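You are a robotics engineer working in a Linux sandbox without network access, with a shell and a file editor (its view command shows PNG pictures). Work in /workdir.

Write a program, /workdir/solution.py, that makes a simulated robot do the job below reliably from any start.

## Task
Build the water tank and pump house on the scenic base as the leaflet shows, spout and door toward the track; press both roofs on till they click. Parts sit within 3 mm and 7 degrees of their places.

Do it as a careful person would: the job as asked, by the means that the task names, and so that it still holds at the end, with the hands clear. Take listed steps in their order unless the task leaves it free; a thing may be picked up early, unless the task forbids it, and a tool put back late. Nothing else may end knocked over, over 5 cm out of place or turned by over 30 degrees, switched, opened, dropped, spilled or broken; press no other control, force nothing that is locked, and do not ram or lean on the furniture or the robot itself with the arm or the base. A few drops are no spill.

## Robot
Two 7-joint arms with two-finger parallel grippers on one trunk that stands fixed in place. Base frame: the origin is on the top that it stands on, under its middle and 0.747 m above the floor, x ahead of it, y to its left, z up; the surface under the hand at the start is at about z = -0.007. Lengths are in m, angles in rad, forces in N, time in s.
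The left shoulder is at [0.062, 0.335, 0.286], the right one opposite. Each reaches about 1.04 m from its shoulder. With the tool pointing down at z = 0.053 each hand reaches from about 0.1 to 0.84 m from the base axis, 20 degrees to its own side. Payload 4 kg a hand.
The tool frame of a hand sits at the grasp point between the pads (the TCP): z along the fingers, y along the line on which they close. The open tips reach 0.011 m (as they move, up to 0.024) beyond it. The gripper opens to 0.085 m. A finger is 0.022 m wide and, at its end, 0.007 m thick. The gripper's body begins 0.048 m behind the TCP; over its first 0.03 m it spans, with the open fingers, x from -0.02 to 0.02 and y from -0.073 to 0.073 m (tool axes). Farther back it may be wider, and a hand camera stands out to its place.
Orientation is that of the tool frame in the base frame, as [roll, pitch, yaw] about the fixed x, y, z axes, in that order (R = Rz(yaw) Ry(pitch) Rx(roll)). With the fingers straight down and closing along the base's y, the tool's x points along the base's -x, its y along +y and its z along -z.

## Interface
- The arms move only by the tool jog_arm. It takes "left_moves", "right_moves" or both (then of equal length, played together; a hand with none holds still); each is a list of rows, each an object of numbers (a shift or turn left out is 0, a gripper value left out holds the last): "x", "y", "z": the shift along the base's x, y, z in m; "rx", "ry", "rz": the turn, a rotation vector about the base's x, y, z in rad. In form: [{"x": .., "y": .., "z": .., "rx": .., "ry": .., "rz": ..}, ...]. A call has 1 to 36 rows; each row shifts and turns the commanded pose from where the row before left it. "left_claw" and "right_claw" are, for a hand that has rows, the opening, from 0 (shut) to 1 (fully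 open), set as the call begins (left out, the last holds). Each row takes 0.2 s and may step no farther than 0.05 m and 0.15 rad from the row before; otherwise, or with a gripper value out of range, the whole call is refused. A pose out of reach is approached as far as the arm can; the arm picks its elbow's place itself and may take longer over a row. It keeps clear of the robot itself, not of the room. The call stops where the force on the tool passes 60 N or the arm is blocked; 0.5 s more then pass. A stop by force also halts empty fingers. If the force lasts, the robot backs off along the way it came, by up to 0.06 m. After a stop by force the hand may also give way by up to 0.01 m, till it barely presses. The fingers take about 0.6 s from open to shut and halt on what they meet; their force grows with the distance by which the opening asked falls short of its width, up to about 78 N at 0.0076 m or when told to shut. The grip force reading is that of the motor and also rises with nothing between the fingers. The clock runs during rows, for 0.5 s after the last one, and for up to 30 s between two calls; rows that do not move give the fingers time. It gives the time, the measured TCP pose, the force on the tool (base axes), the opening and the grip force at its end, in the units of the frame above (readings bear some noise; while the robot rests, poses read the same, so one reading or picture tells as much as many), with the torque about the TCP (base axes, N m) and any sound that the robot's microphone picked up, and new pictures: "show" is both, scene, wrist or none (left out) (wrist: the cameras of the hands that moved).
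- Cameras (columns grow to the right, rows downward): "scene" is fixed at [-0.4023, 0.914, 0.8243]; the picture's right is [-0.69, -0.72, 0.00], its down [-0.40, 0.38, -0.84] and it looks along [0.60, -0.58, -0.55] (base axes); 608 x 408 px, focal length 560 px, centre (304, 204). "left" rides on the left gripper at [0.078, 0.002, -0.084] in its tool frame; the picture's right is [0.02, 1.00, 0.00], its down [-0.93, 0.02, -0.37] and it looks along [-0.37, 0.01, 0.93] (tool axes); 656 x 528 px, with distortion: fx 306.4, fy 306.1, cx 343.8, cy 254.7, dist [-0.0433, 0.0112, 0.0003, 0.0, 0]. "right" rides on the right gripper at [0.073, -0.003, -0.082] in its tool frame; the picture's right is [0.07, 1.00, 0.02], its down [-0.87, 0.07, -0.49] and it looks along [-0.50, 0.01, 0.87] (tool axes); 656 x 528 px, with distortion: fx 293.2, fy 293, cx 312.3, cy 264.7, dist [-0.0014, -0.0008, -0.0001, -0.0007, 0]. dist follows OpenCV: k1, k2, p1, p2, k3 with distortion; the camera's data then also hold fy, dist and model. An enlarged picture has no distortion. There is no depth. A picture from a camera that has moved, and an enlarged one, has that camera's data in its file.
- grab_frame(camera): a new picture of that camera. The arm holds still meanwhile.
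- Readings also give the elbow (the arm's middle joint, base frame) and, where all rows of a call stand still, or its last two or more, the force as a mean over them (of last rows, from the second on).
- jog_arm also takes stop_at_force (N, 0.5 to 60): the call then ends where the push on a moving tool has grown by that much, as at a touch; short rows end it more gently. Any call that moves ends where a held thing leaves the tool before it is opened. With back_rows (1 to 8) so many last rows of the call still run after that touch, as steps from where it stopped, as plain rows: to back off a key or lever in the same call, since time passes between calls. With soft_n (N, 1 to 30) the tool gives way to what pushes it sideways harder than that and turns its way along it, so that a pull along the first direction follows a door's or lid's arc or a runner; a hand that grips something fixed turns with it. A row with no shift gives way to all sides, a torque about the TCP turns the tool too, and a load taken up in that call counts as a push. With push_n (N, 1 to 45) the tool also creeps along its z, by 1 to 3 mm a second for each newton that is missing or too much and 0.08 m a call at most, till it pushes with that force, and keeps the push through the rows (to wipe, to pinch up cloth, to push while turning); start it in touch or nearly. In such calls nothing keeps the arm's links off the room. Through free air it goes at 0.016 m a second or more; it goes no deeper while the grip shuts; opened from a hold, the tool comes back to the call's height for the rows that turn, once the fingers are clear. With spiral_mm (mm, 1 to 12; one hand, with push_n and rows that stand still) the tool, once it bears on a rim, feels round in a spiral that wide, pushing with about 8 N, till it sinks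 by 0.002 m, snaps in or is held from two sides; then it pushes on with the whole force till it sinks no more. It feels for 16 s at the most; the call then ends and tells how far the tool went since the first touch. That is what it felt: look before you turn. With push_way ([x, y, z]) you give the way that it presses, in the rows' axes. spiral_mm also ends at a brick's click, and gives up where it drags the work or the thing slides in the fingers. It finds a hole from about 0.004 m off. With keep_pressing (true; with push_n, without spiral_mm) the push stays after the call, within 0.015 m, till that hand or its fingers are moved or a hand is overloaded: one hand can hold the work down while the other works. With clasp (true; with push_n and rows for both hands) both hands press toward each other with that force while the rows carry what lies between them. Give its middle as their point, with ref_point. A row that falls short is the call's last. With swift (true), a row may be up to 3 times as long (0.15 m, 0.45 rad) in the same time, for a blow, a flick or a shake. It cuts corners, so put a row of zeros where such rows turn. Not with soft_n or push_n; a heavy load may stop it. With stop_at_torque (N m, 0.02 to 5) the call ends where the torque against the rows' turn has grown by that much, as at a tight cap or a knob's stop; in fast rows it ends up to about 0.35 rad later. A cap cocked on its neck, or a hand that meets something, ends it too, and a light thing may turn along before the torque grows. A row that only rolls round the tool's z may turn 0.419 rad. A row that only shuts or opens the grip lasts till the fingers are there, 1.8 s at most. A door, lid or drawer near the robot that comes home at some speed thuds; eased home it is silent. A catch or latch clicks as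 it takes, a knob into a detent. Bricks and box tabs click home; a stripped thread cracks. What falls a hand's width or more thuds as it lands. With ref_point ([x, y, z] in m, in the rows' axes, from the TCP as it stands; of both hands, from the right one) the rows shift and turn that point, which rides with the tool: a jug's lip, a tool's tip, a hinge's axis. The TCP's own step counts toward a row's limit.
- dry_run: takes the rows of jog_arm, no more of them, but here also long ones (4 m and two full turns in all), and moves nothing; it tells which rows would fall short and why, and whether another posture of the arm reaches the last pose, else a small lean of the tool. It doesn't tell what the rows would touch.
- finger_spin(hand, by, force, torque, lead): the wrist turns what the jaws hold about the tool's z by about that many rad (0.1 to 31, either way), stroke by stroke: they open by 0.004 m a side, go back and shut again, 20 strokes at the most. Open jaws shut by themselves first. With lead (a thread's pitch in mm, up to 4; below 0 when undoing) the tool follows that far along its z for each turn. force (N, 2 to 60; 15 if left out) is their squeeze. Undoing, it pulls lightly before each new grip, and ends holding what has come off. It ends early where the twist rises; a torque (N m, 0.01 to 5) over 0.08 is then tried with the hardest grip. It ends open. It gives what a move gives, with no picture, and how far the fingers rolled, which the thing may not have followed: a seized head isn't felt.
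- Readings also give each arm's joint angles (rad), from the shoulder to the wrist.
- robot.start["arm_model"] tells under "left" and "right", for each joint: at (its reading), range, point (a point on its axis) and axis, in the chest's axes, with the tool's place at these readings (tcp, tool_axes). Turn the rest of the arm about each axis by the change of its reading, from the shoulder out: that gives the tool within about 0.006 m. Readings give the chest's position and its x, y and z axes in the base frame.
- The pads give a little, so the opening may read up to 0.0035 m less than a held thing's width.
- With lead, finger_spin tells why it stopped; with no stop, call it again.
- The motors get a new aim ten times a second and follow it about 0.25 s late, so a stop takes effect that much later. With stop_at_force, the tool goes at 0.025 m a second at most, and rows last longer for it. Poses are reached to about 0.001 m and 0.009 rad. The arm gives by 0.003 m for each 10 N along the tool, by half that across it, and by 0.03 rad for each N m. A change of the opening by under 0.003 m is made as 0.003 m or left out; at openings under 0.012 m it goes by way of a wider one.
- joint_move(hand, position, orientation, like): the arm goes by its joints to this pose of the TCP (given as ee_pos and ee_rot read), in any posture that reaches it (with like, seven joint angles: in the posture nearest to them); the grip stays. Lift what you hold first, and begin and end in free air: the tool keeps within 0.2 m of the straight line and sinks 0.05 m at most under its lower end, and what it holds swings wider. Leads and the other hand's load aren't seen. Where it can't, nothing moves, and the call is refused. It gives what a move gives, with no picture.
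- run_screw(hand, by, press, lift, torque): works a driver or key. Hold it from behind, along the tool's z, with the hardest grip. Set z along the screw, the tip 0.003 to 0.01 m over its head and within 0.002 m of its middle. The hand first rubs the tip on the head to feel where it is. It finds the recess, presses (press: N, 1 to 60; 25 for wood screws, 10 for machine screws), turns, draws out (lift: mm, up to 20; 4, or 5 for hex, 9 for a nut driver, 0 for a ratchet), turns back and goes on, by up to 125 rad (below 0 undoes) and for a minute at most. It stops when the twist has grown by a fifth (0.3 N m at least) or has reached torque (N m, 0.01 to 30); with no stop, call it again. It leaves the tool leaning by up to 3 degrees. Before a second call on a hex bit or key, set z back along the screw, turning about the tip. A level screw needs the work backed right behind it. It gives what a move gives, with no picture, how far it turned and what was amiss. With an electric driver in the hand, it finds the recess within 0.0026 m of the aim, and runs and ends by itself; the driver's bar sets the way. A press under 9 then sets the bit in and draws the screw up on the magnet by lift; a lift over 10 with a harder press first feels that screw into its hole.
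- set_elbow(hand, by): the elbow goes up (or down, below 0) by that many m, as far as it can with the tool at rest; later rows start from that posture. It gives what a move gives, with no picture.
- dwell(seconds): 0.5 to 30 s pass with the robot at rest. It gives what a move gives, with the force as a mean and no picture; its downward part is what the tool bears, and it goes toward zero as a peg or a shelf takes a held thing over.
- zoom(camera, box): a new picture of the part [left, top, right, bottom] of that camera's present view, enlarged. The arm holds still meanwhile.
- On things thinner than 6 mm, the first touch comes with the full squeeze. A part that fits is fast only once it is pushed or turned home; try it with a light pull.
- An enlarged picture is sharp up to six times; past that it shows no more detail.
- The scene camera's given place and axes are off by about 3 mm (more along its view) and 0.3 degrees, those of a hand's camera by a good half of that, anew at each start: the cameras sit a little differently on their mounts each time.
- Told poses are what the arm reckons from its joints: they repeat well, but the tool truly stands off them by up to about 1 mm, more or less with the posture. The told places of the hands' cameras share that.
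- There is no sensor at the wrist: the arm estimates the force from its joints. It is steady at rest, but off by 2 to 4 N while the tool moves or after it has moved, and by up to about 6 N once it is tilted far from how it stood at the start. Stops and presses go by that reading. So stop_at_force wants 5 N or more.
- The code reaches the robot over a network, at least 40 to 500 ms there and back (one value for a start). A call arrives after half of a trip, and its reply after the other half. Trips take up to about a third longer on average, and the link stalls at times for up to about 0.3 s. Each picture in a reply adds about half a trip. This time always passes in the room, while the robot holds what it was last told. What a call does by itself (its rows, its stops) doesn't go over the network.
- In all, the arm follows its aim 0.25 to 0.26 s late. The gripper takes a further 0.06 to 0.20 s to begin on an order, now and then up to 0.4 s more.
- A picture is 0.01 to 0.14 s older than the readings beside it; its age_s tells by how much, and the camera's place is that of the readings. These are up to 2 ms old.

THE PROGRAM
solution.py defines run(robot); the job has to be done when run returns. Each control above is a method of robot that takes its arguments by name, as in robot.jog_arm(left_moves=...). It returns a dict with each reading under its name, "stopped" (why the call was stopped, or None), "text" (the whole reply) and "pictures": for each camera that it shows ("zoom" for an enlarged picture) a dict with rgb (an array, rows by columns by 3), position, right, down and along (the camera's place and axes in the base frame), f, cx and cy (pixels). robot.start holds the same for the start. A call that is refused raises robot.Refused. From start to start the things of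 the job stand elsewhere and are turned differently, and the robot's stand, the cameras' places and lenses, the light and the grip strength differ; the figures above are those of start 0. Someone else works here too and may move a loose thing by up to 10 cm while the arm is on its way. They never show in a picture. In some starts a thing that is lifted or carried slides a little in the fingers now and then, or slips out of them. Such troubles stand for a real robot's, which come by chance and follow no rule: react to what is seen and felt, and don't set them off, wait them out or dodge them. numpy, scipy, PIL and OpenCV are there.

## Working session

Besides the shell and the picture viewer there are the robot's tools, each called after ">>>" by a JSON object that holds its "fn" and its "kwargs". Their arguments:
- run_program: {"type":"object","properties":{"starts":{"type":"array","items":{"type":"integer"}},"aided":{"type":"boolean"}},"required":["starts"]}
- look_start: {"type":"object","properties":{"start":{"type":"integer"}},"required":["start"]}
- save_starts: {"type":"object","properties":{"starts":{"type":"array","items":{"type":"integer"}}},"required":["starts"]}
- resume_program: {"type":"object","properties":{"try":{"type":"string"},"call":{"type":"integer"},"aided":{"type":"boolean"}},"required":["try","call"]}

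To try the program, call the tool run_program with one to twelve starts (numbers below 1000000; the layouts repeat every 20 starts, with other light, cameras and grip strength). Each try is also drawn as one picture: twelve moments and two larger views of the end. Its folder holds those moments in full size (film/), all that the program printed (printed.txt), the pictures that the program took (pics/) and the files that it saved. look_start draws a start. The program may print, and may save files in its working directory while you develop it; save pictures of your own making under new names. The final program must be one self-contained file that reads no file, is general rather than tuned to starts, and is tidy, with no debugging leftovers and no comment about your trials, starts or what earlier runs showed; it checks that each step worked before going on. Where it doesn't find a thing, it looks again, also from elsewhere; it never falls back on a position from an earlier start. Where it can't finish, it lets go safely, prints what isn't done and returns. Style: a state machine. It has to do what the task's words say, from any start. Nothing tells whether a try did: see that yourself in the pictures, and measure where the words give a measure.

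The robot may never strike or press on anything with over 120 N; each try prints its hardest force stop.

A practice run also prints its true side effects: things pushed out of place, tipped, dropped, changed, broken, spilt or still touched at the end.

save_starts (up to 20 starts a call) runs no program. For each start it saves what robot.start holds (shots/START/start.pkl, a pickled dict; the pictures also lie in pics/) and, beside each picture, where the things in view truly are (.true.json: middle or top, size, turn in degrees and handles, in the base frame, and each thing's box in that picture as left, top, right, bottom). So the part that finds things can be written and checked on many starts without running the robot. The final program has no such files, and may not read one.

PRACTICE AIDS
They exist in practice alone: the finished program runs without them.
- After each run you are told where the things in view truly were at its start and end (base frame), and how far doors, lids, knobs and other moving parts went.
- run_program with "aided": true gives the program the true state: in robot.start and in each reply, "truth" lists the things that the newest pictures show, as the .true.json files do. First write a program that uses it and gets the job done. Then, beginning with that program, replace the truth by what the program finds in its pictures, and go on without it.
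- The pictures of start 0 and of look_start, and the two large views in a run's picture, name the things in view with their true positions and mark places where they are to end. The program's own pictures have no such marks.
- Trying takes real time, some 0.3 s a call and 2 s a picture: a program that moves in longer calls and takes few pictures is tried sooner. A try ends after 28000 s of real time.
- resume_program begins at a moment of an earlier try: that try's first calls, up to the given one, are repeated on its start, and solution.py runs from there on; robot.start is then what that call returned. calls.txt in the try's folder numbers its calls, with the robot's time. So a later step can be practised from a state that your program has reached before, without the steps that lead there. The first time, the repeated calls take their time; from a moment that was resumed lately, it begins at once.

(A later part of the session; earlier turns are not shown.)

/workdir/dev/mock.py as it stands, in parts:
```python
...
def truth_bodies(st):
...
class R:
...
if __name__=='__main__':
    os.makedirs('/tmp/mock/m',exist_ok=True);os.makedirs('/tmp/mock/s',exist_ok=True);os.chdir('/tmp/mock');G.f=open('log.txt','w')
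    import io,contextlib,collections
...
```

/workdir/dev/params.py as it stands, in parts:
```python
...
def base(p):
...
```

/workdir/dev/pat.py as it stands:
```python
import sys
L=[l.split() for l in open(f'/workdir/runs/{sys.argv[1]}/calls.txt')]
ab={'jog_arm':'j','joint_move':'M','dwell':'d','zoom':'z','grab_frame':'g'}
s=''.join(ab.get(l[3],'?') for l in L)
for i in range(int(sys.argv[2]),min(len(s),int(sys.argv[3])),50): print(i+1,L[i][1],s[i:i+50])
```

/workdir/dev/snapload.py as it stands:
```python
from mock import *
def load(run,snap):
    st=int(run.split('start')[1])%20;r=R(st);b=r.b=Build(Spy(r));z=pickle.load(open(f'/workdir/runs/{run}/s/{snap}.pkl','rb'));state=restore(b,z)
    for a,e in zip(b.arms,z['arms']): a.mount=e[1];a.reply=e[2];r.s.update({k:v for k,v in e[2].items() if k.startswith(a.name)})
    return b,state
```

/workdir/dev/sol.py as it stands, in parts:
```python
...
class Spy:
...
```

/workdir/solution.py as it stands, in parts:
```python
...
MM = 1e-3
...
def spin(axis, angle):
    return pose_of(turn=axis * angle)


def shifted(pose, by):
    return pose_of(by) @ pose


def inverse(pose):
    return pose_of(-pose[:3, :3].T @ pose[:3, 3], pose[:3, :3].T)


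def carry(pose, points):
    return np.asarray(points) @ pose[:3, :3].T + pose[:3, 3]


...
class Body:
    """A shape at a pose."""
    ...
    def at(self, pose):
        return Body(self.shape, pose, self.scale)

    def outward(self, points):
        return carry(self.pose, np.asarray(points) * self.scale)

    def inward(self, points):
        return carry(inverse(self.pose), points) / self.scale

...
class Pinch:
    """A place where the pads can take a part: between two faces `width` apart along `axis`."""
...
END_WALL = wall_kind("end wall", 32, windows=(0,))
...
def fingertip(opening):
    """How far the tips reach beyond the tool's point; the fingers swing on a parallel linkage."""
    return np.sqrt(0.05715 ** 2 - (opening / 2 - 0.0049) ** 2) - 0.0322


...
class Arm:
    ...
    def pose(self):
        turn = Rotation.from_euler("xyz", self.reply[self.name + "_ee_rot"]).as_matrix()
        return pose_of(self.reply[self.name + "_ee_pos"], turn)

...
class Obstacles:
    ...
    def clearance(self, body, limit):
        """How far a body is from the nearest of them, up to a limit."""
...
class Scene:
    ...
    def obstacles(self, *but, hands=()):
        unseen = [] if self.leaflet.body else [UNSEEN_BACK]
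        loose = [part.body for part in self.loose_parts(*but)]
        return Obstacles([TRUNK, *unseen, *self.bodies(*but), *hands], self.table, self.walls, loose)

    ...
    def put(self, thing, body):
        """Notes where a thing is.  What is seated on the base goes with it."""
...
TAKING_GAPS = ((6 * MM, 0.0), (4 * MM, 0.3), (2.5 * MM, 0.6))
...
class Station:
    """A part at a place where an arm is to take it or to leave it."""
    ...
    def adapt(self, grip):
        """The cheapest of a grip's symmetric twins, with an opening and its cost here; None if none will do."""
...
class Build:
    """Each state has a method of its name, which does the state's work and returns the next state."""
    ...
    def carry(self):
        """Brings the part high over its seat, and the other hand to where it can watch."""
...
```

View /tmp/o.png

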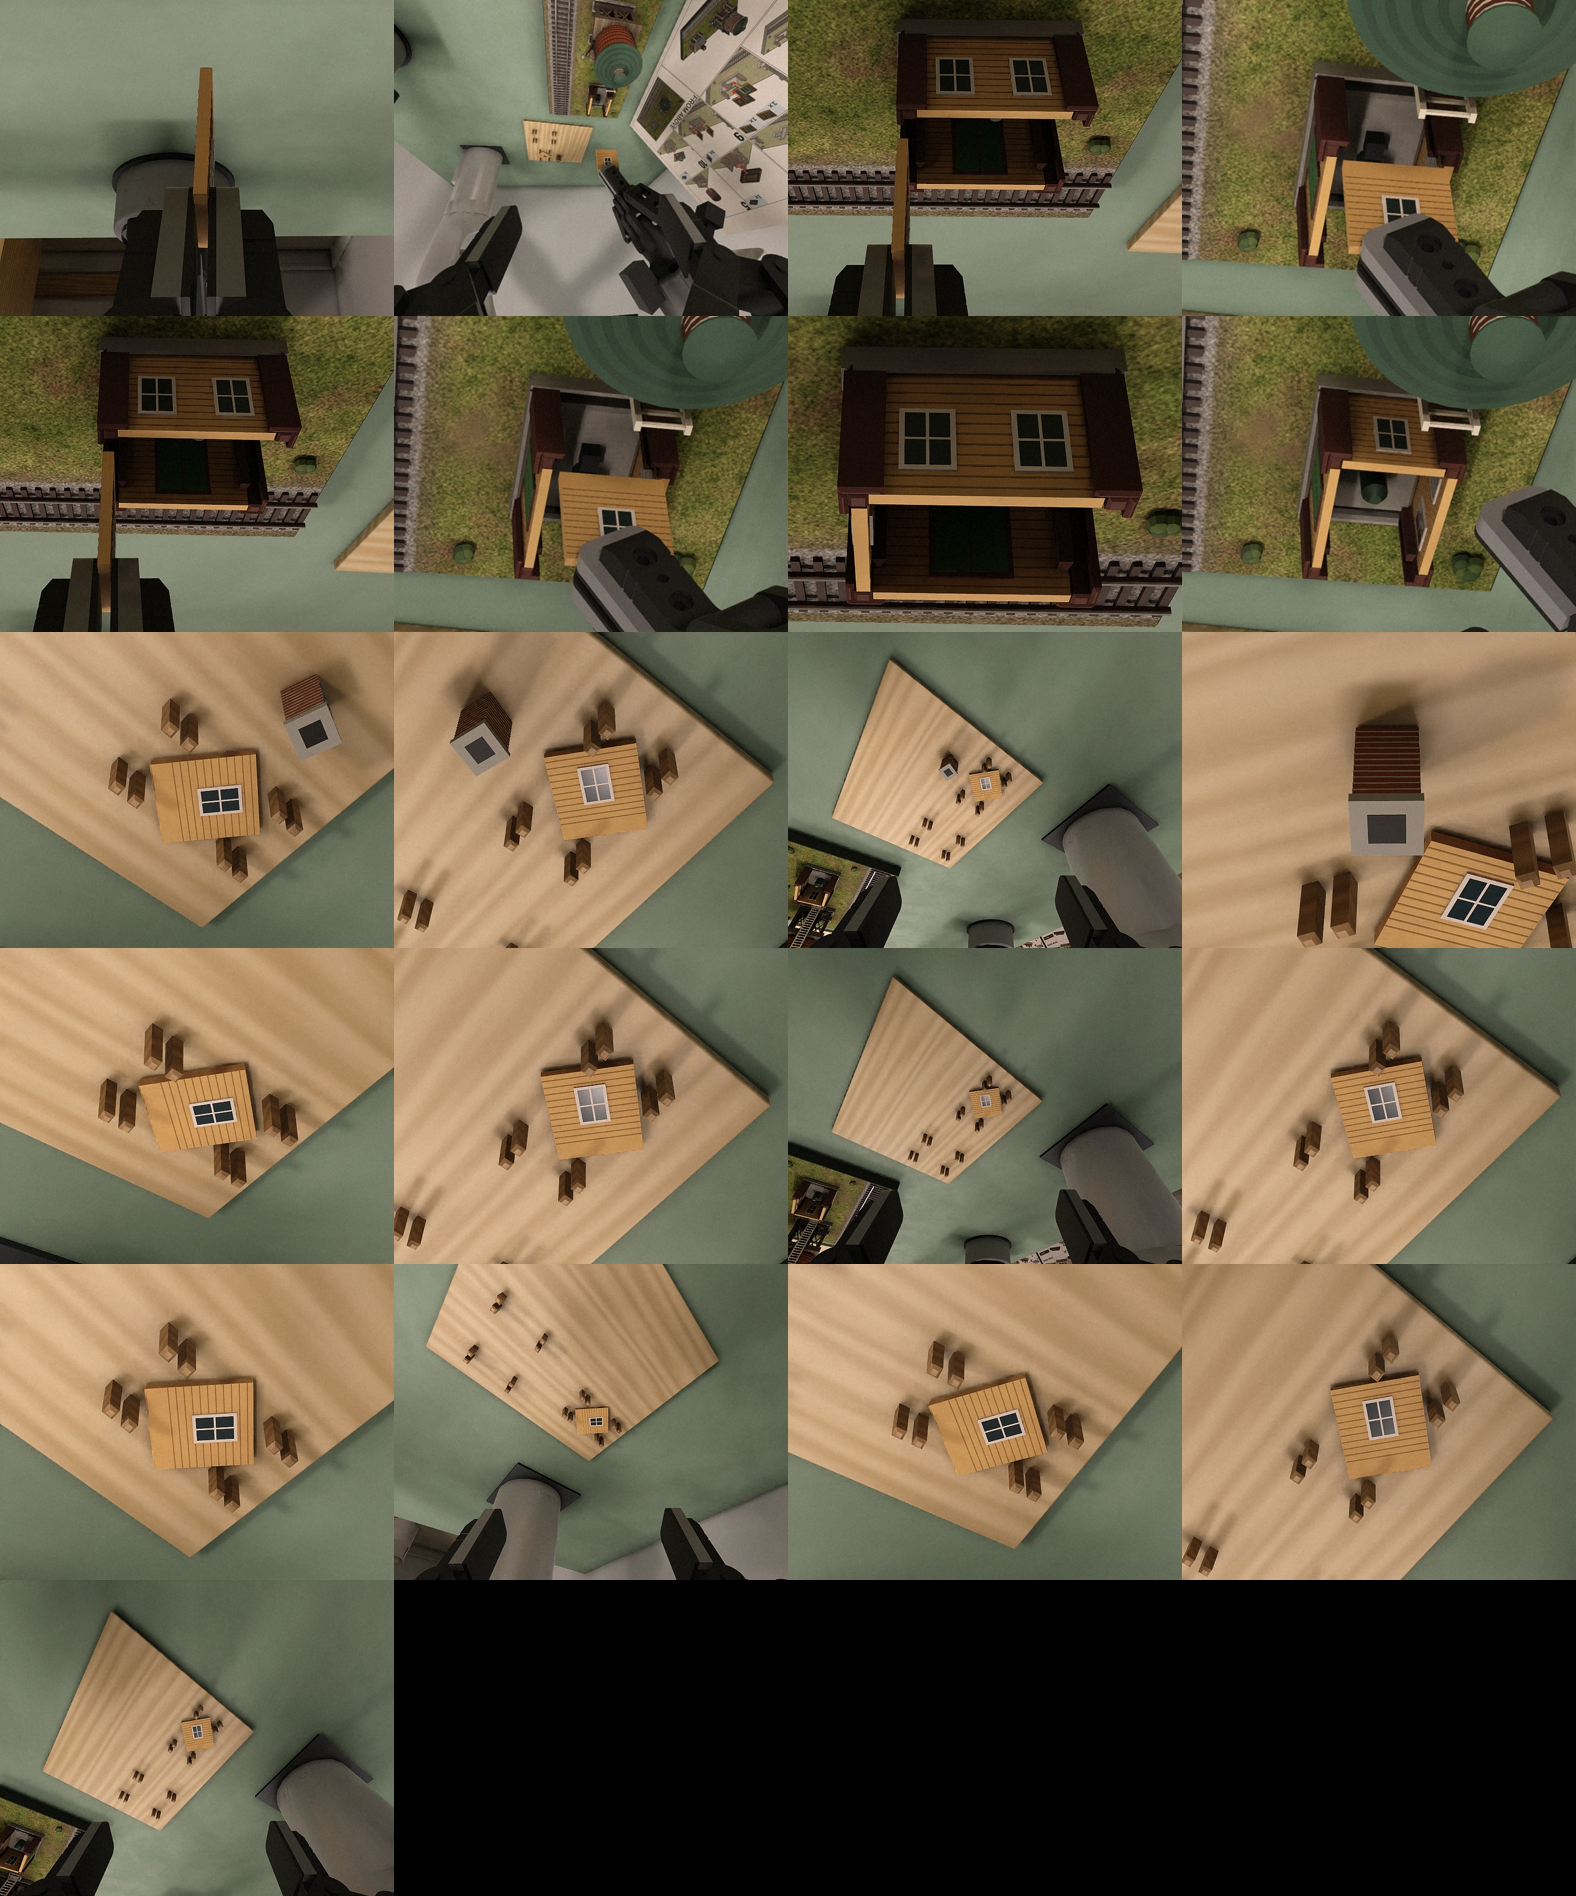

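```bash
cd /workdir/dev; cat src/b_kit.py
```

```text
from src.a_geometry import *  # DEV


# ---------------------------------------------------------------------------------------------
# The kit, in mm at its nominal size.  Each part's z runs up from its foot, its x along the track.
# ---------------------------------------------------------------------------------------------

TOWER, HOUSE = np.array([-62.0, 14.0]), np.array([72.0, 20.0])
LADDER_HOLDER = np.array([79.0, -46.0, 6.0])
CORNERS = grid((-1, 1), (-1, 1))

# How each paint looks: the mean and spread of log(red / green), log(blue / green) and log(brightness).
PAINTS = {
    "black": ((0.05, -0.20, 3.2), (0.15, 0.18, 0.5)),
    "brick": ((0.48, -0.25, 4.0), (0.14, 0.14, 0.6)),
    "ballast": ((0.04, -0.14, 4.4), (0.08, 0.13, 0.6)),
    "concrete": ((0.02, -0.14, 4.8), (0.07, 0.13, 0.7)),
    "deck": ((0.15, -0.25, 4.6), (0.08, 0.14, 0.5)),
    "door": ((-0.50, -0.58, 3.5), (0.22, 0.22, 0.7)),
    "grass": ((-0.07, -0.80, 4.4), (0.12, 0.28, 0.6)),
    "green": ((-0.29, -0.28, 4.0), (0.09, 0.13, 0.5)),
    "paper": ((0.00, -0.10, 5.0), (0.08, 0.12, 0.5)),
    "peg": ((0.35, -0.45, 3.8), (0.13, 0.18, 0.7)),
    "plug": ((0.06, -0.18, 4.6), (0.08, 0.13, 0.7)),
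    "post": ((0.35, -0.42, 3.2), (0.18, 0.22, 0.6)),
    "red": ((0.80, -0.30, 3.6), (0.24, 0.22, 0.8)),
    "slate": ((-0.02, -0.02, 4.1), (0.06, 0.09, 0.5)),
    "timber": ((0.20, -0.30, 3.4), (0.11, 0.16, 0.7)),
    "white": ((0.05, -0.22, 4.9), (0.10, 0.16, 0.6)),
    "wood": ((0.19, -0.36, 4.7), (0.10, 0.16, 0.6)),
    "yellow": ((0.25, -0.80, 4.3), (0.13, 0.24, 0.8)),
    "zinc": ((0.10, -0.30, 4.2), (0.18, 0.30, 0.8)),
}


def tower_site_solids():
    sockets = ((0, 23.8, 23.8), (-22, 14.8, 57.8), (22, 14.8, 57.8), (38.3, 17.8, 18.8))
    return [wall for along, x, y in sockets for wall in socket(x, y, 2.5, (0, 7), 1.2, "concrete", (along, 0))]


def house_site_solids():
    posts = ((4.1, 4.1, 36, 1.2, (24.4, 18.4)), (3.2, 3.2, 30, 1.2, (21, 15)),
             (8.6, 1.8, 36, 0.7, (23.9, 21.3)), (1.8, 8.6, 36, 0.7, (27.3, 17.9)))
    return [block(45.2, 33.2, (0, 6), "concrete", head=1.2), *socket(57.8, 45.8, 2.5, (0, 6), 1.2, "concrete"),
            *[block(x, y, (0, height), "post", head=cut, at=corner * at)
              for x, y, height, cut, at in posts for corner in CORNERS]]


def base_solids():
    sites = [Solid(solid.corners / MM + (*place, 0), solid.paint)
             for place, solids in ((TOWER, tower_site_solids()), (HOUSE, house_site_solids())) for solid in solids]
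    return [box(280, 160, (-20, -0.3)), box(280, (-33, 80), (-0.3, 0), "grass"),
            box(280, (-77, -33), (-0.3, 0.1), "ballast"), box(280, (-80, -77), (-0.3, 0), "grass"), *sites]


def tank_board_solids():
    holders = (((-86, -46), 14.8, 57.8), ((-38, -46), 14.8, 57.8), (LADDER_HOLDER[:2], 17.8, 18.8))
    return [box(236, 176, (0, 6), "wood")] + [
        wall for at, x, y in holders for wall in socket(x, y, 2.5, (6, 15), 1.2, "peg", at)]


def house_board_solids():
    racks = (((-48, -11), (19.5, 4)), ((-48, -62), (19.5, 4)), ((32, -36), (4, 13.5)), ((80, -36), (4, 13.5)))
    return [box(200, 176, (0, 6), "wood")] + [block(4, 4, (6, 22), "peg", head=1, at=middle + corner * apart)
                                              for middle, apart in racks for corner in CORNERS]


def leaflet_solids():
    sheet = [(x, y + back, z) for x in (-210, 210) for y, z in ((-67.5, 0), (67.5, 265)) for back in (0, 3)]
    return [Solid(sheet, "paper")]


def casing_solids():
    return [block(18.1, 18.1, (0, 51.4), "red", foot=0.8)]


def frame_solids():
    posts = [block(4.7, 4.4, (8, 47), "timber", at=(0, y)) for y in (-23.6, 0, 23.6)]
    return [block(9, 52, (0, 9), "timber", foot=0.8), block(5, 52, (46, 52), "timber", head=0.8), *posts]


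def platform_solids():
    return [box(55, 58, (5, 8.4), "timber"), box(54.9, 57.9, (8, 8.45), "deck"),
            *socket(55, 58, 2.4, (5, 0), 1.2, "timber"), *socket(37.5, 37.5, 2.2, (8.4, 12.4), 1.2, "timber")]


def plank_solids():
    return [box(24, (y, y + 0.6), (8.3, 8.4), "deck") for y in np.arange(-12, 12, 1.2)]


def spout_solids():
    return [box(10, (-29.1, -24), (5.2, 11.2), "black"),
            rod((0, -28.8, 8.1), (0, -41.3, 37.2), (2.7, 1.8), "zinc", 12)]


def tank_solids():
    angles = np.linspace(0, 2 * np.pi, 33)
    rim = [Solid([(r * np.cos(a), r * np.sin(a), z) for r in (23.2, 26.2) for z in (38, 48) for a in pair], "red")
           for pair in itertools.pairwise(angles)]
    return [block(32.4, 32.4, (0, 4.6), "timber", foot=0.8), lathe([(26.2, 4.6), (26.2, 38)], "red"), *rim,
            lathe([(23.1, 37), (23.1, 38.2)]), *spout_solids()]


def round_roof_solids():
    return [lathe([(21.2, 0), (22.7, 1.5), (22.7, 6)], "plug"),
            lathe([(28.5, 6), (28.5, 8.6), (6.4, 18.1)], "green"), lathe([(6.4, 18), (6.4, 26.6)], sides=16),
            lathe([(7, 26.6), (0.3, 30.1)], "green", 16)]


def ladder_solids(blurred=False):
    """The rungs are left out: they would fit as well with the ladder a rung too high or too low."""
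    rails = [block(2.6, 1.4, (8, 100), "white", at=(0, y)) for y in (-5.8, 5.8)]
    foot = block(12, 13, (0, 9), "concrete", foot=0.8)
    return [foot, box(2.6, 13, (8, 100), "white")] if blurred else [foot, *rails]


def wall_solids(length, windows=(), door=False):
    solids = [block(length, 3, (0, 35.6), "yellow", foot=0.5)]
    for x in windows:
        solids.append(block(11, 4.1, (14.9, 29.9), "white", at=(x, 0)))
        solids += [block(4, 4.35, z, "black", at=(x + side, 0))
                   for side in (-2.4, 2.4) for z in ((16, 22), (22.8, 28.8))]
    if door:
        solids += [box(19, 4.1, (6.6, 31.5), "post"), box(16.6, 4.35, (6.6, 30.3), "door")]
    return solids


def gabled_roof_solids():
    section = [(side * y, z) for y, z in ((22.6, 4.8), (22.6, 6.4), (0, 18.8)) for side in (-1, 1)]
    slopes = [Solid([(x, y, z - down) for x in (-29, 29) for y, z in ((0, 20.5), (eave, 7.4))
                     for down in (0, 1.7)], "slate") for eave in (-24.5, 24.5)]
    return [block(44, 32, (0, 4.8), "plug", foot=1.2), *slopes,
            Solid([(x, y, z) for x in (-28.1, 28.1) for y, z in section], "yellow"),
            box(13, 13, (12, 20.7), "concrete"), *socket(16.9, 16.9, 2.05, (12, 25.7), 1.2, "concrete")]


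def chimney_solids():
    return [block(12, 12, (0, 20.8), "brick", foot=0.8), box(13.1, 13.1, (20.8, 22.8), "concrete"),
            box(6.8, 6.8, (22, 22.95), "black")]


@dataclass
class Pinch:
    """A place where the pads can take a part: between two faces `width` apart along `axis`."""
    axis: np.ndarray
    width: float
    point: tuple
    cost: float = 0.0


@dataclass
class Mark:
    """A small feature by which alone a part's poses after some `turns` differ.

    It is sought beside the part's `bulk`, if one is given, and should show with the quality `needed`.
    """
    shape: Shape
    turns: list
    bulk: Shape = None
    needed: float = -np.inf


@dataclass(eq=False)
class Kind:
    """A sort of thing.  It looks the same after a turn about its z by a full circle over `turns`.

    From afar it may look like a `sketch`.
    """
    name: str
    solids: list
    turns: int = 1
    pinches: list = ()
    step: float = 1.2 * MM
    mark: Mark = None
    sketch: Shape = None

    def shape(self):
        return Shape(self.solids, self.step, 1.25 * self.step)

    @property
    def slender(self):
        return self.shape.middle[2] > 0.95 * self.shape.radius

    @property
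    def symmetries(self):
        return [spin(Z, 2 * np.pi * k / self.turns) for k in range(self.turns)]

    def turn_apart(self, first, second):
        return min(norm(turn_between(first.pose @ turn, second.pose)) for turn in self.symmetries)


def pinches_along(axis, width, heights, cost=0.0):
    return [Pinch(axis, width, (0, 0, z), cost + 0.3 * k) for k, z in enumerate(heights)]


def wall_kind(name, length, **trim):
    pinches = (pinches_along(Y, 4.2, (31, 18, 9)) + pinches_along(X, length, (30, 18, 6), 2)
               + [Pinch(Z, 35.6, (0, 0, 17.8), 2), Pinch(Z, 35.6, (length / 2 - 5, 0, 17.8), 4)])
    return Kind(name, wall_solids(length, **trim), 2, pinches)


BASE = Kind("scenic base", base_solids(), step=2 * MM)
TOWER_SITE, HOUSE_SITE = Kind("tank footings", tower_site_solids()), Kind("house footings", house_site_solids())
BOARDS = (Kind("tank parts board", tank_board_solids(), step=2 * MM),
          Kind("house parts board", house_board_solids(), step=2 * MM))
LEAFLET = Kind("leaflet", leaflet_solids(), step=8 * MM)
CASING = Kind("pipe casing", casing_solids(), 4, pinches_along(X, 18, (43, 26, 9)) + pinches_along(Z, 51.4, (25.7,), 3),
              mark=Mark(Shape([box(18.3, 18.3, (47.1, 47.4), "red")]), [pose_of(), pose_of(51.4 * MM * Z, np.pi * X)]))
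FRAME = Kind("timber frame", frame_solids(), 2,
             pinches_along(Y, 52, (45, 26, 5)) + pinches_along(X, 5, (51,), 0.6)
             + [Pinch(X, 5, (0, 21, 48), 1), Pinch(X, 9, (0, 0, 4), 1), Pinch(Z, 52, (0, 0, 26), 1)])
PLATFORM = Kind("tank platform", platform_solids(), 2,
                pinches_along(X, 55, (8.5, 4)) + pinches_along(Y, 58, (8.5, 4)),
                mark=Mark(Shape(plank_solids()), [pose_of(), spin(Z, np.pi / 2)]))
TANK = Kind("water tank", tank_solids(), 1,
            [pinch for angle in np.radians((0, 20, -20, 40, -40, 60, -60))
             for pinch in pinches_along(carry(spin(Z, angle), X), 52, (36, 24, 14), 0.2 * abs(angle))],
            mark=Mark(Shape(spout_solids()), [spin(Z, angle) for angle in span(0, 2 * np.pi, 0.01)],
                      Shape([lathe([(27, 4), (27, 48.5)])], 5 * MM, 5 * MM), 0.45))
ROUND_ROOF = Kind("round roof", round_roof_solids(), 16,
                  [Pinch(X, 13.8, (0, 0, 26.5)), Pinch(X, 57, (0, 0, 7.3), 2), Pinch(X, 45.4, (0, 0, 3), 2)])
LADDER = Kind("ladder", ladder_solids(), 2,
              pinches_along(Y, 13, (92, 50, 20)) + pinches_along(X, 2.6, (92, 50), 0.5),
              sketch=Shape(ladder_solids(blurred=True)))
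DOOR_WALL = wall_kind("door wall", 44, door=True)
BACK_WALL = wall_kind("two-window wall", 44, windows=(-11, 11))
END_WALL = wall_kind("end wall", 32, windows=(0,))
WALLS = (DOOR_WALL, BACK_WALL, END_WALL)
GABLED_ROOF = Kind("gabled roof", gabled_roof_solids(), 2,
                   [Pinch(Y, 16.9, (0, 0, 24.5)), Pinch(X, 16.9, (0, 0, 25.5), 0.5),
                    Pinch(X, 58, (0, 0, 13), 2), Pinch(Y, 49, (0, 0, 6.5), 3),
                    Pinch(Z, 25.7, (0, 5, 12.85), 3), Pinch(Z, 20.5, (18, 0, 10.25), 4),
                    Pinch(X, 44, (0, 0, 2.4), 2), Pinch(X, 44, (0, 12, 2.4), 2), Pinch(Y, 32, (0, 0, 2.4), 2)])
CHIMNEY = Kind("chimney", chimney_solids(), 4,
               pinches_along(X, 13, (18, 11, 5)) + pinches_along(Z, 22.8, (11.4,), 3), 0.8 * MM)
```

```bash
cd /workdir/dev; python pat.py 045_start7110 350 470; python - <<'E'
import glob
from PIL import Image
r='/workdir/runs/045_start7110'
Z=[int(l.split()[0]) for l in open(r+'/calls.txt') if l.split()[3]=='zoom']
P=dict(zip(Z,sorted(glob.glob(r+'/pics/*_zoom.png'),key=lambda p:int(p.split('/')[-1].split('_')[0]))))
sel=[z for z in Z if 404<=z<=410 or 438<=z<=446 or 462<=z<=468];print(sel)
W,H=394,316;n=3;im=Image.new('RGB',(W*n,H*-(-len(sel)//n)))
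for k,z in enumerate(sel): im.paste(Image.open(P[z]).resize((W,H)),(k%n*W,k//n*H))
im.save('/tmp/o.png')
E
cat fallen.py
```

```text
351 692.5 zjjjjjdzzMMdzMdzzMdzjjjjdjjMjMddzzjdzzjjjjjdzzMjMd
401 803.8 zMdzzMMdzjjjjdjMjMjddzzjdzzjjjjjjdzzMMdzMdzzMdzzzz
451 930.1 MdzzzzMdzzzzMdzjjjjdjMjMddzzjdzzjdzzjjjjjdzzMjjMdz
[404, 405, 409, 440, 443, 444, 462, 465]
"""fallen.py k n [count]: can parts that toppled on their board (flat or leaning on the pegs) be gripped at all?"""
from snapload import *
RUNS=[os.path.basename(r) for r in sorted(glob.glob('/workdir/runs/02[56]_*'))]
import collections
K,N=int(sys.argv[1]),int(sys.argv[2]);CNT=int(sys.argv[3]) if len(sys.argv)>3 else 90;res=collections.defaultdict(list)
for j in range(K,CNT,N):
    g=np.random.default_rng(j);i=(7,8,9,10,10,1,2,12,0,6)[j//3%10];run=RUNS[j%len(RUNS)];k=STEPS[i].kind
    b,_=load(run,min((os.path.basename(f)[:-4] for f in glob.glob(f'/workdir/runs/{run}/s/*_PLAN.pkl')),key=lambda f:int(f.split('_')[0])));S=b.scene
    for s in STEPS[:i]: p=next(p for p in S.parts if p.kind is s.kind and not p.seated_by);p.seated_by=s;p.body=S.seat(s)
    p=next(p for p in S.parts if p.kind is k and not p.seated_by);O=S.obstacles(p)
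    def at(a):
        P=spin(Z,yaw)@spin(X,a);c=carry(P,k.shape.corners*S.scale);return Body(k.shape,shifted(P,np.r_[xy,S.ground(np.r_[xy,0][None])[0]-c[:,2].min()]),S.scale)
    def free(x): return O.clearance(x.at(shifted(x.pose,.5*MM*Z)),MM)>.1*MM
    for _ in range(99):
        yaw=g.uniform(0,7);xy=p.body.middle[:2]+g.normal(size=2)*.012
        if not free(at(0)): continue
        a=next((a for a in np.radians(range(0,90,3)) if not free(at(a+.052))),np.pi/2)
        if a>.3: break
    body=at(a);t=time.time();ch=[]
    for arm in b.arms_by_side(body.middle): ch=ch or Station(arm,k,body,O,TAKING_GAPS).choices(3,WORST_COST-ASIDE_COST)
    print(k.name,'%d:%d°%s'%(j,np.degrees(a),'=%.0f'%min(c.cost for c in ch) if ch else '=NONE'),"%.0fs"%(time.time()-t),flush=True)
for n,v in res.items(): print(n,*v)
```

View /tmp/o.png

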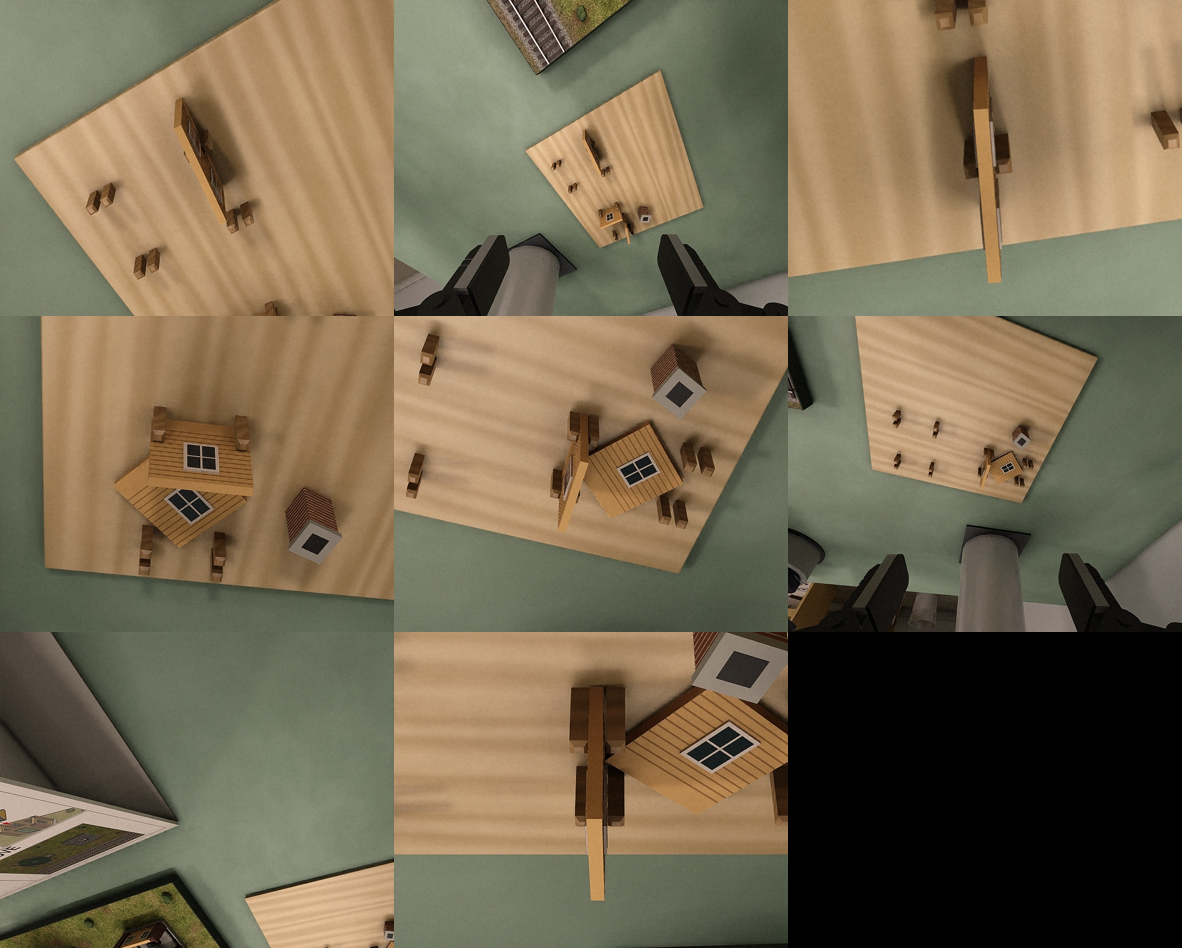

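```bash
cd /workdir/dev; ls *.py | tr '\n' ' '; echo; ls ../runs | tail -32 | tr '\n' ' '; tail -22 ../runs/040_start6003/solution.py | head -5 | cut -c1-200; grep -n "def hook" -A12 ../runs/040_start6003/solution.py | cut -c1-220; cat src/e_arm.py
```

```text
askew.py bench.py bench2.py bs.py build.py cal_base.py cal_parts.py common.py dv.py ed.py enderr.py fallen.py final_v1.py final_v2.py final_v3.py final_v4.py fsum.py lad.py lads.py mock.py mock0.py mont.py moved.py odd.py ortho.py params.py pat.py plantest.py poses.py prep.py probe.py replan.py rv.py shifted.py snapload.py sol.py t1.py t2.py t3.py t4.py t5.py t6.py t7.py t8.py t9.py x1.py xlib.py zp.py 
035_start5011 036_start5005 037_start5005 038_start5006 039_start6003 039_start6006 039_start6008 039_start6012 039_start6013 039_start6015 039_start6016 039_start6018 040_start6003 041_start6018 042_start6018 043_start6018 044_start7000 044_start7003 044_start7007 044_start7008 044_start7009 044_start7014 044_start7017 044_start7019 045_start7014 045_start7101 045_start7102 045_start7104 045_start7105 045_start7106 045_start7110 045_start7111             try: r = getattr(s.r, name)(**k)
            except s.Refused as e: wr(f'    REFUSED {name} {e}'); G.calls += 1; raise
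            G.calls += 1; new = {}
            for t in r.get('truth') or []: new.setdefault(TN.get(t['name'], t['name']), []).append(t)
            G.truth = {**G.truth, **new}
from src.d_search import *  # DEV


# ---------------------------------------------------------------------------------------------
# An arm with its hand and camera
# ---------------------------------------------------------------------------------------------

DOWN = pose_of(turn=np.diag([-1.0, 1.0, -1.0]))
SHOULDER = np.array([0.06, 0.33, 0.2858])
UPPER_ARM, FOREARM, HAND = 0.4208, 0.3144, 0.3095
FULL_OPENING = 85 * MM
STANDOFF = 45 * MM
MEETING_PLACE = np.array([0.36, 0.0, 0.26])


def fingertip(opening):
    """How far the tips reach beyond the tool's point; the fingers swing on a parallel linkage."""
    return np.sqrt(0.05715 ** 2 - (opening / 2 - 0.0049) ** 2) - 0.0322


def pad_solid(opening_mm, side, layer, paint=None):
    """A layer of a finger's pad, which has rounded corners at its tip."""
    tip, arc = fingertip(opening_mm * MM) / MM, np.linspace(0, np.pi / 2, 5)
    border = [(11, tip - 37.5), *zip(6 + 5 * np.cos(arc), tip - 5 + 5 * np.sin(arc))]
    return Solid([(i * x, side * (opening_mm / 2 + y), z) for x, z in border for y in layer for i in (-1, 1)],
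                 paint)


@functools.cache
def hand_shape(opening_mm, with_wrist, fine):
    tip, face = fingertip(opening_mm * MM) / MM, opening_mm / 2
    solids = [box(40, 76, (-95, -48))]
    if with_wrist:
        solids += [lathe([(20, -48), (40, -85), (47, -150), (47, -360)], sides=12),
                   box((-58, 100), 42, (-125, -79)), box((0, 80), 92, (-178, -143))]
    back = [(7.5, face + y, tip - z) for y, z in ((6, 4), (10, 5), (13.5, 13), (15, 38), (6, 38))]
    knuckle = [(13.5, face + y, tip - z) for y, z in ((1.5, 38), (16, 35), (30, 37), (30, 50), (1.5, 50))]
    links = [(19.5, face + 1.5, tip - 44), (19.5, face + 8, tip - 38), (19.5, 6, -60),
             (13.5, face + 30, tip - 40), (15, 62 + face / 4, -55), (19.5, 62, -95)]
    for side in (-1, 1):
        solids += [pad_solid(opening_mm, side, (0, 7))]
        solids += [Solid([(i * x, side * y, z) for x, y, z in corners for i in (-1, 1)])
                   for corners in (back, knuckle, links)]
    return Shape(solids, 2 * MM, 6 * MM) if fine else Shape(solids, 30 * MM, 20 * MM)


def hand_at(pose, opening, with_wrist=True, fine=False):
    return Body(hand_shape(round(opening / MM), with_wrist, fine), pose)


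def backed(tool, by=STANDOFF):
    return tool @ pose_of(-by * Z)


class Setback(Exception):
    """Something did not go as planned."""


class Arm:
    def __init__(self, robot, name):
        self.robot, self.name = robot, name
        self.side = 1 if name == "left" else -1
        self.shoulder = SHOULDER * [1, self.side, 1]
        self.parking = shifted(spin(Z, -self.side * np.pi / 2) @ DOWN, (0.36, 0.02 + 0.38 * self.side, 0.28))
        self.rest()
        self.lens = robot.grab_frame(camera=name)["pictures"][name]
        self.mount = inverse(self.pose) @ self.camera_pose(self.lens)
        self.mount_error = np.zeros(3)
        self.calibrated = self.heard_click = False
        self.misses = []

    @property
    def pose(self):
        turn = Rotation.from_euler("xyz", self.reply[self.name + "_ee_rot"]).as_matrix()
        return pose_of(self.reply[self.name + "_ee_pos"], turn)

    @property
    def opening(self):
        return self.reply[self.name + "_width"]

    @property
    def force(self):
        return np.array(self.reply[self.name + "_force"])

    @property
    def joints(self):
        return np.array(self.reply[self.name + "_joint angles"])

    @property
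    def eye(self):
        return (self.pose @ self.mount)[:3, 3]

    @property
    def hand(self):
        return hand_at(self.pose, self.opening, fine=True)

    def signed(self, joints):
        return np.multiply(joints, [-self.side, 1, self.side, 1, self.side, 1, self.side])

    def posture(self, pose, spare=0.0):
        """Joint angles for a tool pose with the elbow up, or None if it is too near a joint's limit."""
        wrist = carry(pose, -HAND * Z) - self.shoulder
        if not 0.251 + 0.1 * spare < norm(wrist) < 0.715 or wrist[0] < 0:
            return None
        elbow = np.arccos((wrist @ wrist - UPPER_ARM ** 2 - FOREARM ** 2) / (2 * UPPER_ARM * FOREARM))
        heading = np.arctan2(wrist[1], wrist[0])
        lean = (np.arctan2(norm(wrist[:2]), wrist[2])
                - np.arctan2(FOREARM * np.sin(elbow), UPPER_ARM + FOREARM * np.cos(elbow)))
        rest = spin(Y, -lean - elbow) @ spin(Z, -heading) @ pose @ spin(Z, np.pi)
        roll, bend = np.arctan2(rest[1, 2], rest[0, 2]), np.arccos(np.clip(rest[2, 2], -1, 1))
        if abs(roll) > 2.0:
            roll, bend = roll - np.sign(roll) * np.pi, -bend
        rest = spin(Y, -bend) @ spin(Z, -roll) @ rest
        twist = np.arctan2(rest[1, 0], rest[0, 0])
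        if abs(bend) > 1.95 - spare or abs(twist) > 2.85 - spare or abs(roll) > 2.0 - spare or lean < -0.4:
            return None
        return self.signed([heading, lean, 0, elbow, roll, bend, twist])

    def pose_at(self, joints):
        pose = pose_of(self.shoulder)
        lengths = (0, UPPER_ARM, 0, FOREARM, 0, HAND, 0)
        for angle, axis, length in zip(self.signed(joints), itertools.cycle((Z, Y)), lengths):
            pose = pose @ spin(axis, angle) @ pose_of(length * Z)
        return pose @ spin(Z, np.pi)

    def swing_to(self, pose, joints=None, halvings=2):
        """Goes to a pose by the joints, by way of the middle posture if the whole swing is refused."""
        joints = self.posture(pose) if joints is None else joints
        angles = Rotation.from_matrix(pose[:3, :3]).as_euler("xyz")
        try:
            self.reply = self.robot.joint_move(hand=self.name, position=pose[:3, 3].tolist(),
                                               orientation=angles.tolist(), like=joints.tolist())
        except self.robot.Refused as refusal:
            if not halvings:
                raise Setback(str(refusal)) from refusal
            middle = (self.joints + joints) / 2
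            self.swing_to(self.pose_at(middle), middle, halvings - 1)
            self.swing_to(pose, joints, halvings - 1)
        if norm(self.pose[:3, 3] - pose[:3, 3]) > 10 * MM:
            raise Setback(self.reply["stopped"] or "the arm fell short")

    def jog(self, steps, **options):
        rows = [dict(zip(("x", "y", "z", "rx", "ry", "rz"), map(float, step))) for step in steps]
        self.reply = self.robot.jog_arm(**{self.name + "_moves": rows}, **options)
        self.heard_click |= any(sound in str(self.reply.get("heard")) for sound in ("click", "snap"))
        return not self.reply["stopped"]

    def line_to(self, pose, pace=25 * MM, **options):
        """Goes straight to a pose, by `pace` a row.  Tells whether nothing stopped the arm."""
        way = np.r_[pose[:3, 3] - self.pose[:3, 3], turn_between(self.pose, pose)]
        count = int(np.clip(np.ceil(max(norm(way[:3]) / pace, norm(way[3:]) / 0.12)), 1, 36))
        return self.jog([way / count] * count, **options)

    def nudge(self, rise, line):
        """Goes up or down a little, and back toward the vertical line through a pose."""
        astray = (line - self.pose)[:2, 3]
        self.jog([(*(astray - np.clip(astray, -0.3 * MM, 0.3 * MM)), rise, 0, 0, 0)])

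    def open_to(self, opening):
        self.jog([np.zeros(6)], **{self.name + "_claw": float(np.clip(opening / FULL_OPENING, 0, 1))})

    def rest(self):
        self.reply = self.robot.dwell(seconds=0.5)

    @staticmethod
    def camera_pose(picture):
        axes = np.column_stack([picture["right"], picture["down"], picture["along"]])
        return pose_of(picture["position"], Rotation.from_matrix(axes).as_matrix())

    def viewpoint(self, target, bearing, elevation, distance, aside):
        """The tool pose with the camera at a bearing from the target, which shows `aside` rad off its axis."""
        sight = self.mount[:3, :3] @ [0, -np.sin(aside), np.cos(aside)]
        tilt = np.arctan2(sight[2], -sight[0]) - elevation
        turn = spin(Z, bearing + np.pi) @ spin(Y, -tilt) @ DOWN
        return shifted(turn, target - carry(turn, self.mount[:3, 3] + distance * sight))

    def calibrate(self):
        """Measures how far the camera sits off its told place, by where it sees the finger pads."""
        self.open_to(60 * MM)
        self.rest()
        pads = Kind("pads", [pad_solid(self.opening / MM, side, layer, paint) for side in (-1, 1)
                             for layer, paint in (((0.07, 1.65), "black"), ((1.65, 6.68), "slate"))])
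        view = replace(self.look(carry(self.pose, pads.shape.corners), 4 * MM), screens=[])
        sighting = search(pads, self.pose[None], Leeway(2.5), [view])[0]
        log("pads", pads, [sighting], [view], self.pose)  # LOG
        if sighting.quality < FAINT:
            raise Setback(f"the {self.name} camera does not show the finger pads")
        self.mount_error = self.mount_error - carry(inverse(self.pose), sighting.body.pose[:3, 3])
        self.calibrated = True

    def look(self, points, margin=10 * MM):
        """An enlarged picture of the points and a margin round them."""
        lens = self.lens
        whole = View(lens["rgb"], self.pose @ self.mount, lens["f"], np.array([lens["cx"], lens["cy"]]))
        size, pixels = np.array(whole.rgb.shape[1::-1]), whole.project(points)
        rim = margin / whole.pixel_size(points.mean(0))
        low, high = np.clip(pixels.min(0) - rim, 0, size), np.clip(pixels.max(0) + rim, 0, size)
        half = size * np.clip(((high - low) / size).max(), 1 / 6, 1) / 2
        middle = np.clip((low + high) / 2, half, size - half)
        window = np.round(np.r_[middle - half, middle + half]).astype(int).tolist()
        picture = self.robot.zoom(camera=self.name, box=window)["pictures"]["zoom"]
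        pose = shifted(self.camera_pose(picture), self.pose[:3, :3] @ self.mount_error)
        return View(picture["rgb"], pose, picture["f"], np.array([picture["cx"], picture["cy"]]) - 0.5,
                    [hand_at(self.pose, self.opening, with_wrist=False)])
```

```bash
cd /workdir/dev; grep -n "CFG\[" ../runs/040_start6003/solution.py | cut -c1-100; cat > caged.py <<'E'
"""caged.py k n count: flat end walls among the rack pegs: cheapest grip for several pinch sets"""
from mock import *
K,N,CNT=map(int,sys.argv[1:4]);os.chdir('/tmp/mock')
def setup(st):
    tb=truth_bodies(st);r=R(st);b=r.b=Build(Spy(r));S=b.scene
    for t in S.things:
        e=next((e for e in tb if e[0] is t.kind),None)
        if e: tb.remove(e);S.put(t,e[1])
    B=S.base.body;S.walls=((B.pose[:3,1],B.pose[:3,1]@B.middle+.335),(B.pose[:3,0],B.pose[:3,0]@B.middle+.52))
    return b,S
k=END_WALL
def variant(out):
    v=replace(k,pinches=[Pinch(X,32,(0,0,z)) for z in(1,34.6)]+[Pinch(Z,35.6,(15,0,17.8))]);v.__dict__['shape']=k.shape
    return v
for j in range(K,CNT,N):
    g=np.random.default_rng(j);b,S=setup((1,3,4,6,11,19)[j%6]);board=S.boards[1].body
    if not board: continue
    for p in S.parts: p.body=None
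    O=S.obstacles()
    for _ in range(9999):
        P=spin(Z,g.uniform(0,7))@spin(X,np.pi/2);body=Body(k.shape,P,S.scale)
        c=board.outward(np.array([g.uniform(40,72),g.uniform(-52,-20),6+2.2])*MM)
        body=body.at(shifted(P,c-body.middle))
        if O.clearance(body.at(shifted(body.pose,3*MM*Z)),MM)>.3*MM: break
    out=[]
    for kind in (k,variant(0)):
        st=Station(b.arms[1],kind,body,O,TAKING_GAPS)
        for off in ((None,) if kind is k else (0,5,8)):
            gs=[x for x in st.grips if off is None or min(abs(abs(carry(inverse(x.tool),np.multiply(p.point,MM*S.scale))[0])-off*MM)+abs(carry(inverse(x.tool),np.multiply(p.point,MM*S.scale))[2]-fingertip(x.width)+3.2*MM) for p in kind.pinches)<1e-5]
            cs=[t.cost+(x.cost if off is None else 5) for x in gs if min((body.pose@T@x.tool)[2,2] for T in st.turns)<-.45 and (t:=st.adapt(x))]
            out.append('%.0f'%min(cs) if cs else '--')
    print(j,np.round(board.inward(body.middle)[:2]/MM),*out,flush=True)
E
(timeout 500 ./py caged.py 0 2 60 > /tmp/s0.txt 2>&1 &) ; timeout 500 ./py caged.py 1 2 60 > /tmp/s1.txt 2>&1; sleep 15; paste /tmp/s0.txt /tmp/s1.txt
```

```text
2305:CFG['limit']=6000
2306:CFG['snap']=b'gASVRB4AAAAAAAB9lCiMBXN0YXRllIwHUFJFUEFSRZSMBXN0ZXBzlEsCjAZ3b3JrZXKUSwGMBHBhcnSUS
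2307:CFG['verbose']=1
2344:    if 'hook' in CFG: CFG['hook'](b, state)
2383:    try: b.run(restore(b, pickle.loads(base64.b64decode(CFG['snap']))) if 'snap' in CFG else St
0 [ 59. -34.] -- -- 13 9	5 [ 53. -36.] -- -- -- --
2 [ 54. -36.] -- -- -- --	11 [ 56. -33.] 16 -- 10 9
6 [ 54. -20.] 8 8 8 8	17 [ 57. -35.] -- -- -- --
8 [ 56. -39.] -- -- -- --	23 [ 55. -46.] 8 -- 8 8
12 [ 54. -39.] -- -- 13 9	29 [ 56. -39.] -- -- -- 10
14 [ 55. -39.] -- -- -- --	35 [ 56. -48.] 8 -- 8 8
18 [ 54. -33.] -- -- -- --	41 [ 54. -38.] 19 -- 10 8
20 [ 54. -36.] -- -- -- --	47 [ 54. -31.] 9 8 8 8
24 [ 58. -34.] -- -- -- 12	53 [ 59. -39.] -- -- -- --
26 [ 56. -21.] -- -- -- 10	59 [ 58. -40.] 9 8 8 8
30 [ 56. -29.] 10 -- -- 8	
32 [ 55. -39.] -- -- -- --	
36 [ 57. -38.] -- -- -- --	
38 [ 56. -45.] -- -- -- --	
42 [ 60. -34.] -- -- -- --	
44 [ 55. -39.] -- -- -- --	
48 [ 56. -36.] -- -- -- --	
50 [ 59. -33.] -- -- -- --	
54 [ 57. -49.] 14 -- 14 8	
56 [ 56. -46.] -- -- -- --	
```

```bash
cd /workdir; for r in runs/02[7-9]_* runs/03[0-1]_* runs/033_*; do echo $r $(grep -c . $r/log.txt) $(grep -E "# [lr] c[0-9.]+ w4[6-9]" $r/log.txt | head -3); done; r=$(grep -l -E "# [lr] c[0-9.]+ w4[6-9]" runs/02[7-9]_*/log.txt runs/03[0-3]_*/log.txt | head -1); grep -m1 -A16 -E "# [lr] c[0-9.]+ w4[6-9]" $r | cut -c1-200
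```

```text
runs/027_start1012 73
runs/028_start1012 11
runs/029_start1008 93 # r c19.5 w48+12 z13 o7 t90 HANDOVER
runs/030_start1008 52
runs/031_start1008 113
runs/033_start1008 74
  # r c19.5 w48+12 z13 o7 t90 HANDOVER
TAKE call 621 t=0 real=32 end wall
    622 joi r   -> [ 309.7 -321.2   68.7] F[ 0.  -0.8  1.1] w84.8 g0   
  m1 sight end wall g1 p1+1 q=0.70 0.70 0.70 0.50 moved [-0.5 -0.2  0. ] [ 0.1  0.4 -0.1] err [-0.7  0.5 -0.1] yaw -0.0 tilt 89/90
    625 jog r  right_claw=0.70 -> [ 309.7 -321.2   68.6] F[-0.5 -0.5  0.9] w60.1 g0   
    626 jog r [ -0.1  -0.3 -25.1] stop_at_force=12.00 -> [ 309.6 -321.3   43.2] F[-0.8 -0.8  1. ] w60.1 g0   
    627 jog r [ -0.2  -0.1 -19.7] stop_at_force=8.00 -> [ 309.3 -321.5   23.3] F[-0.2 -0.1  0.7] w60.1 g0   
    628 jog r  right_claw=0.50 -> [ 310.  -321.5   24.6] F[-0.9 -0.1  6.4] w46.8 g36   
    630 jog r [ 0.  0. 40.] stop_at_force=12.00 -> [ 309.9 -321.4   63.3] F[-0.2 -0.2 -0.2] w46.8 g35   
HAND_OVER call 630 t=1248 real=61 end wall
    631 joi r   -> [ 375.6 -112.7  182.3] F[-0.6 -1.5 -0.8] w42.1 g0 heard: thud (right hand): the held thing left the tool; the commanded pose is now the measured one {'heard': 'thud', 'stopped (righ
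RECOVER call 631 t=1251 real=65 end wall
    633 jog r [ 0.   0.  31.6]  -> [ 376.2 -113.2  214.1] F[-1.2 -0.6 -0.5] w42.1 g0   
SURVEY call 633 t=1254 real=67 end wall
    634 joi r   -> [ 360.2 -360.1  280. ] F[-0.9  0.7 -0.1] w42.1 g0   
    635 joi l   -> [367.1  83.4 311.1] F[ 0.6  1.2 -0.3] w85.3 g0   
    641 joi l   -> [418.  -26.  311.4] F[0.3 0.7 1.5] w85.3 g0   
```

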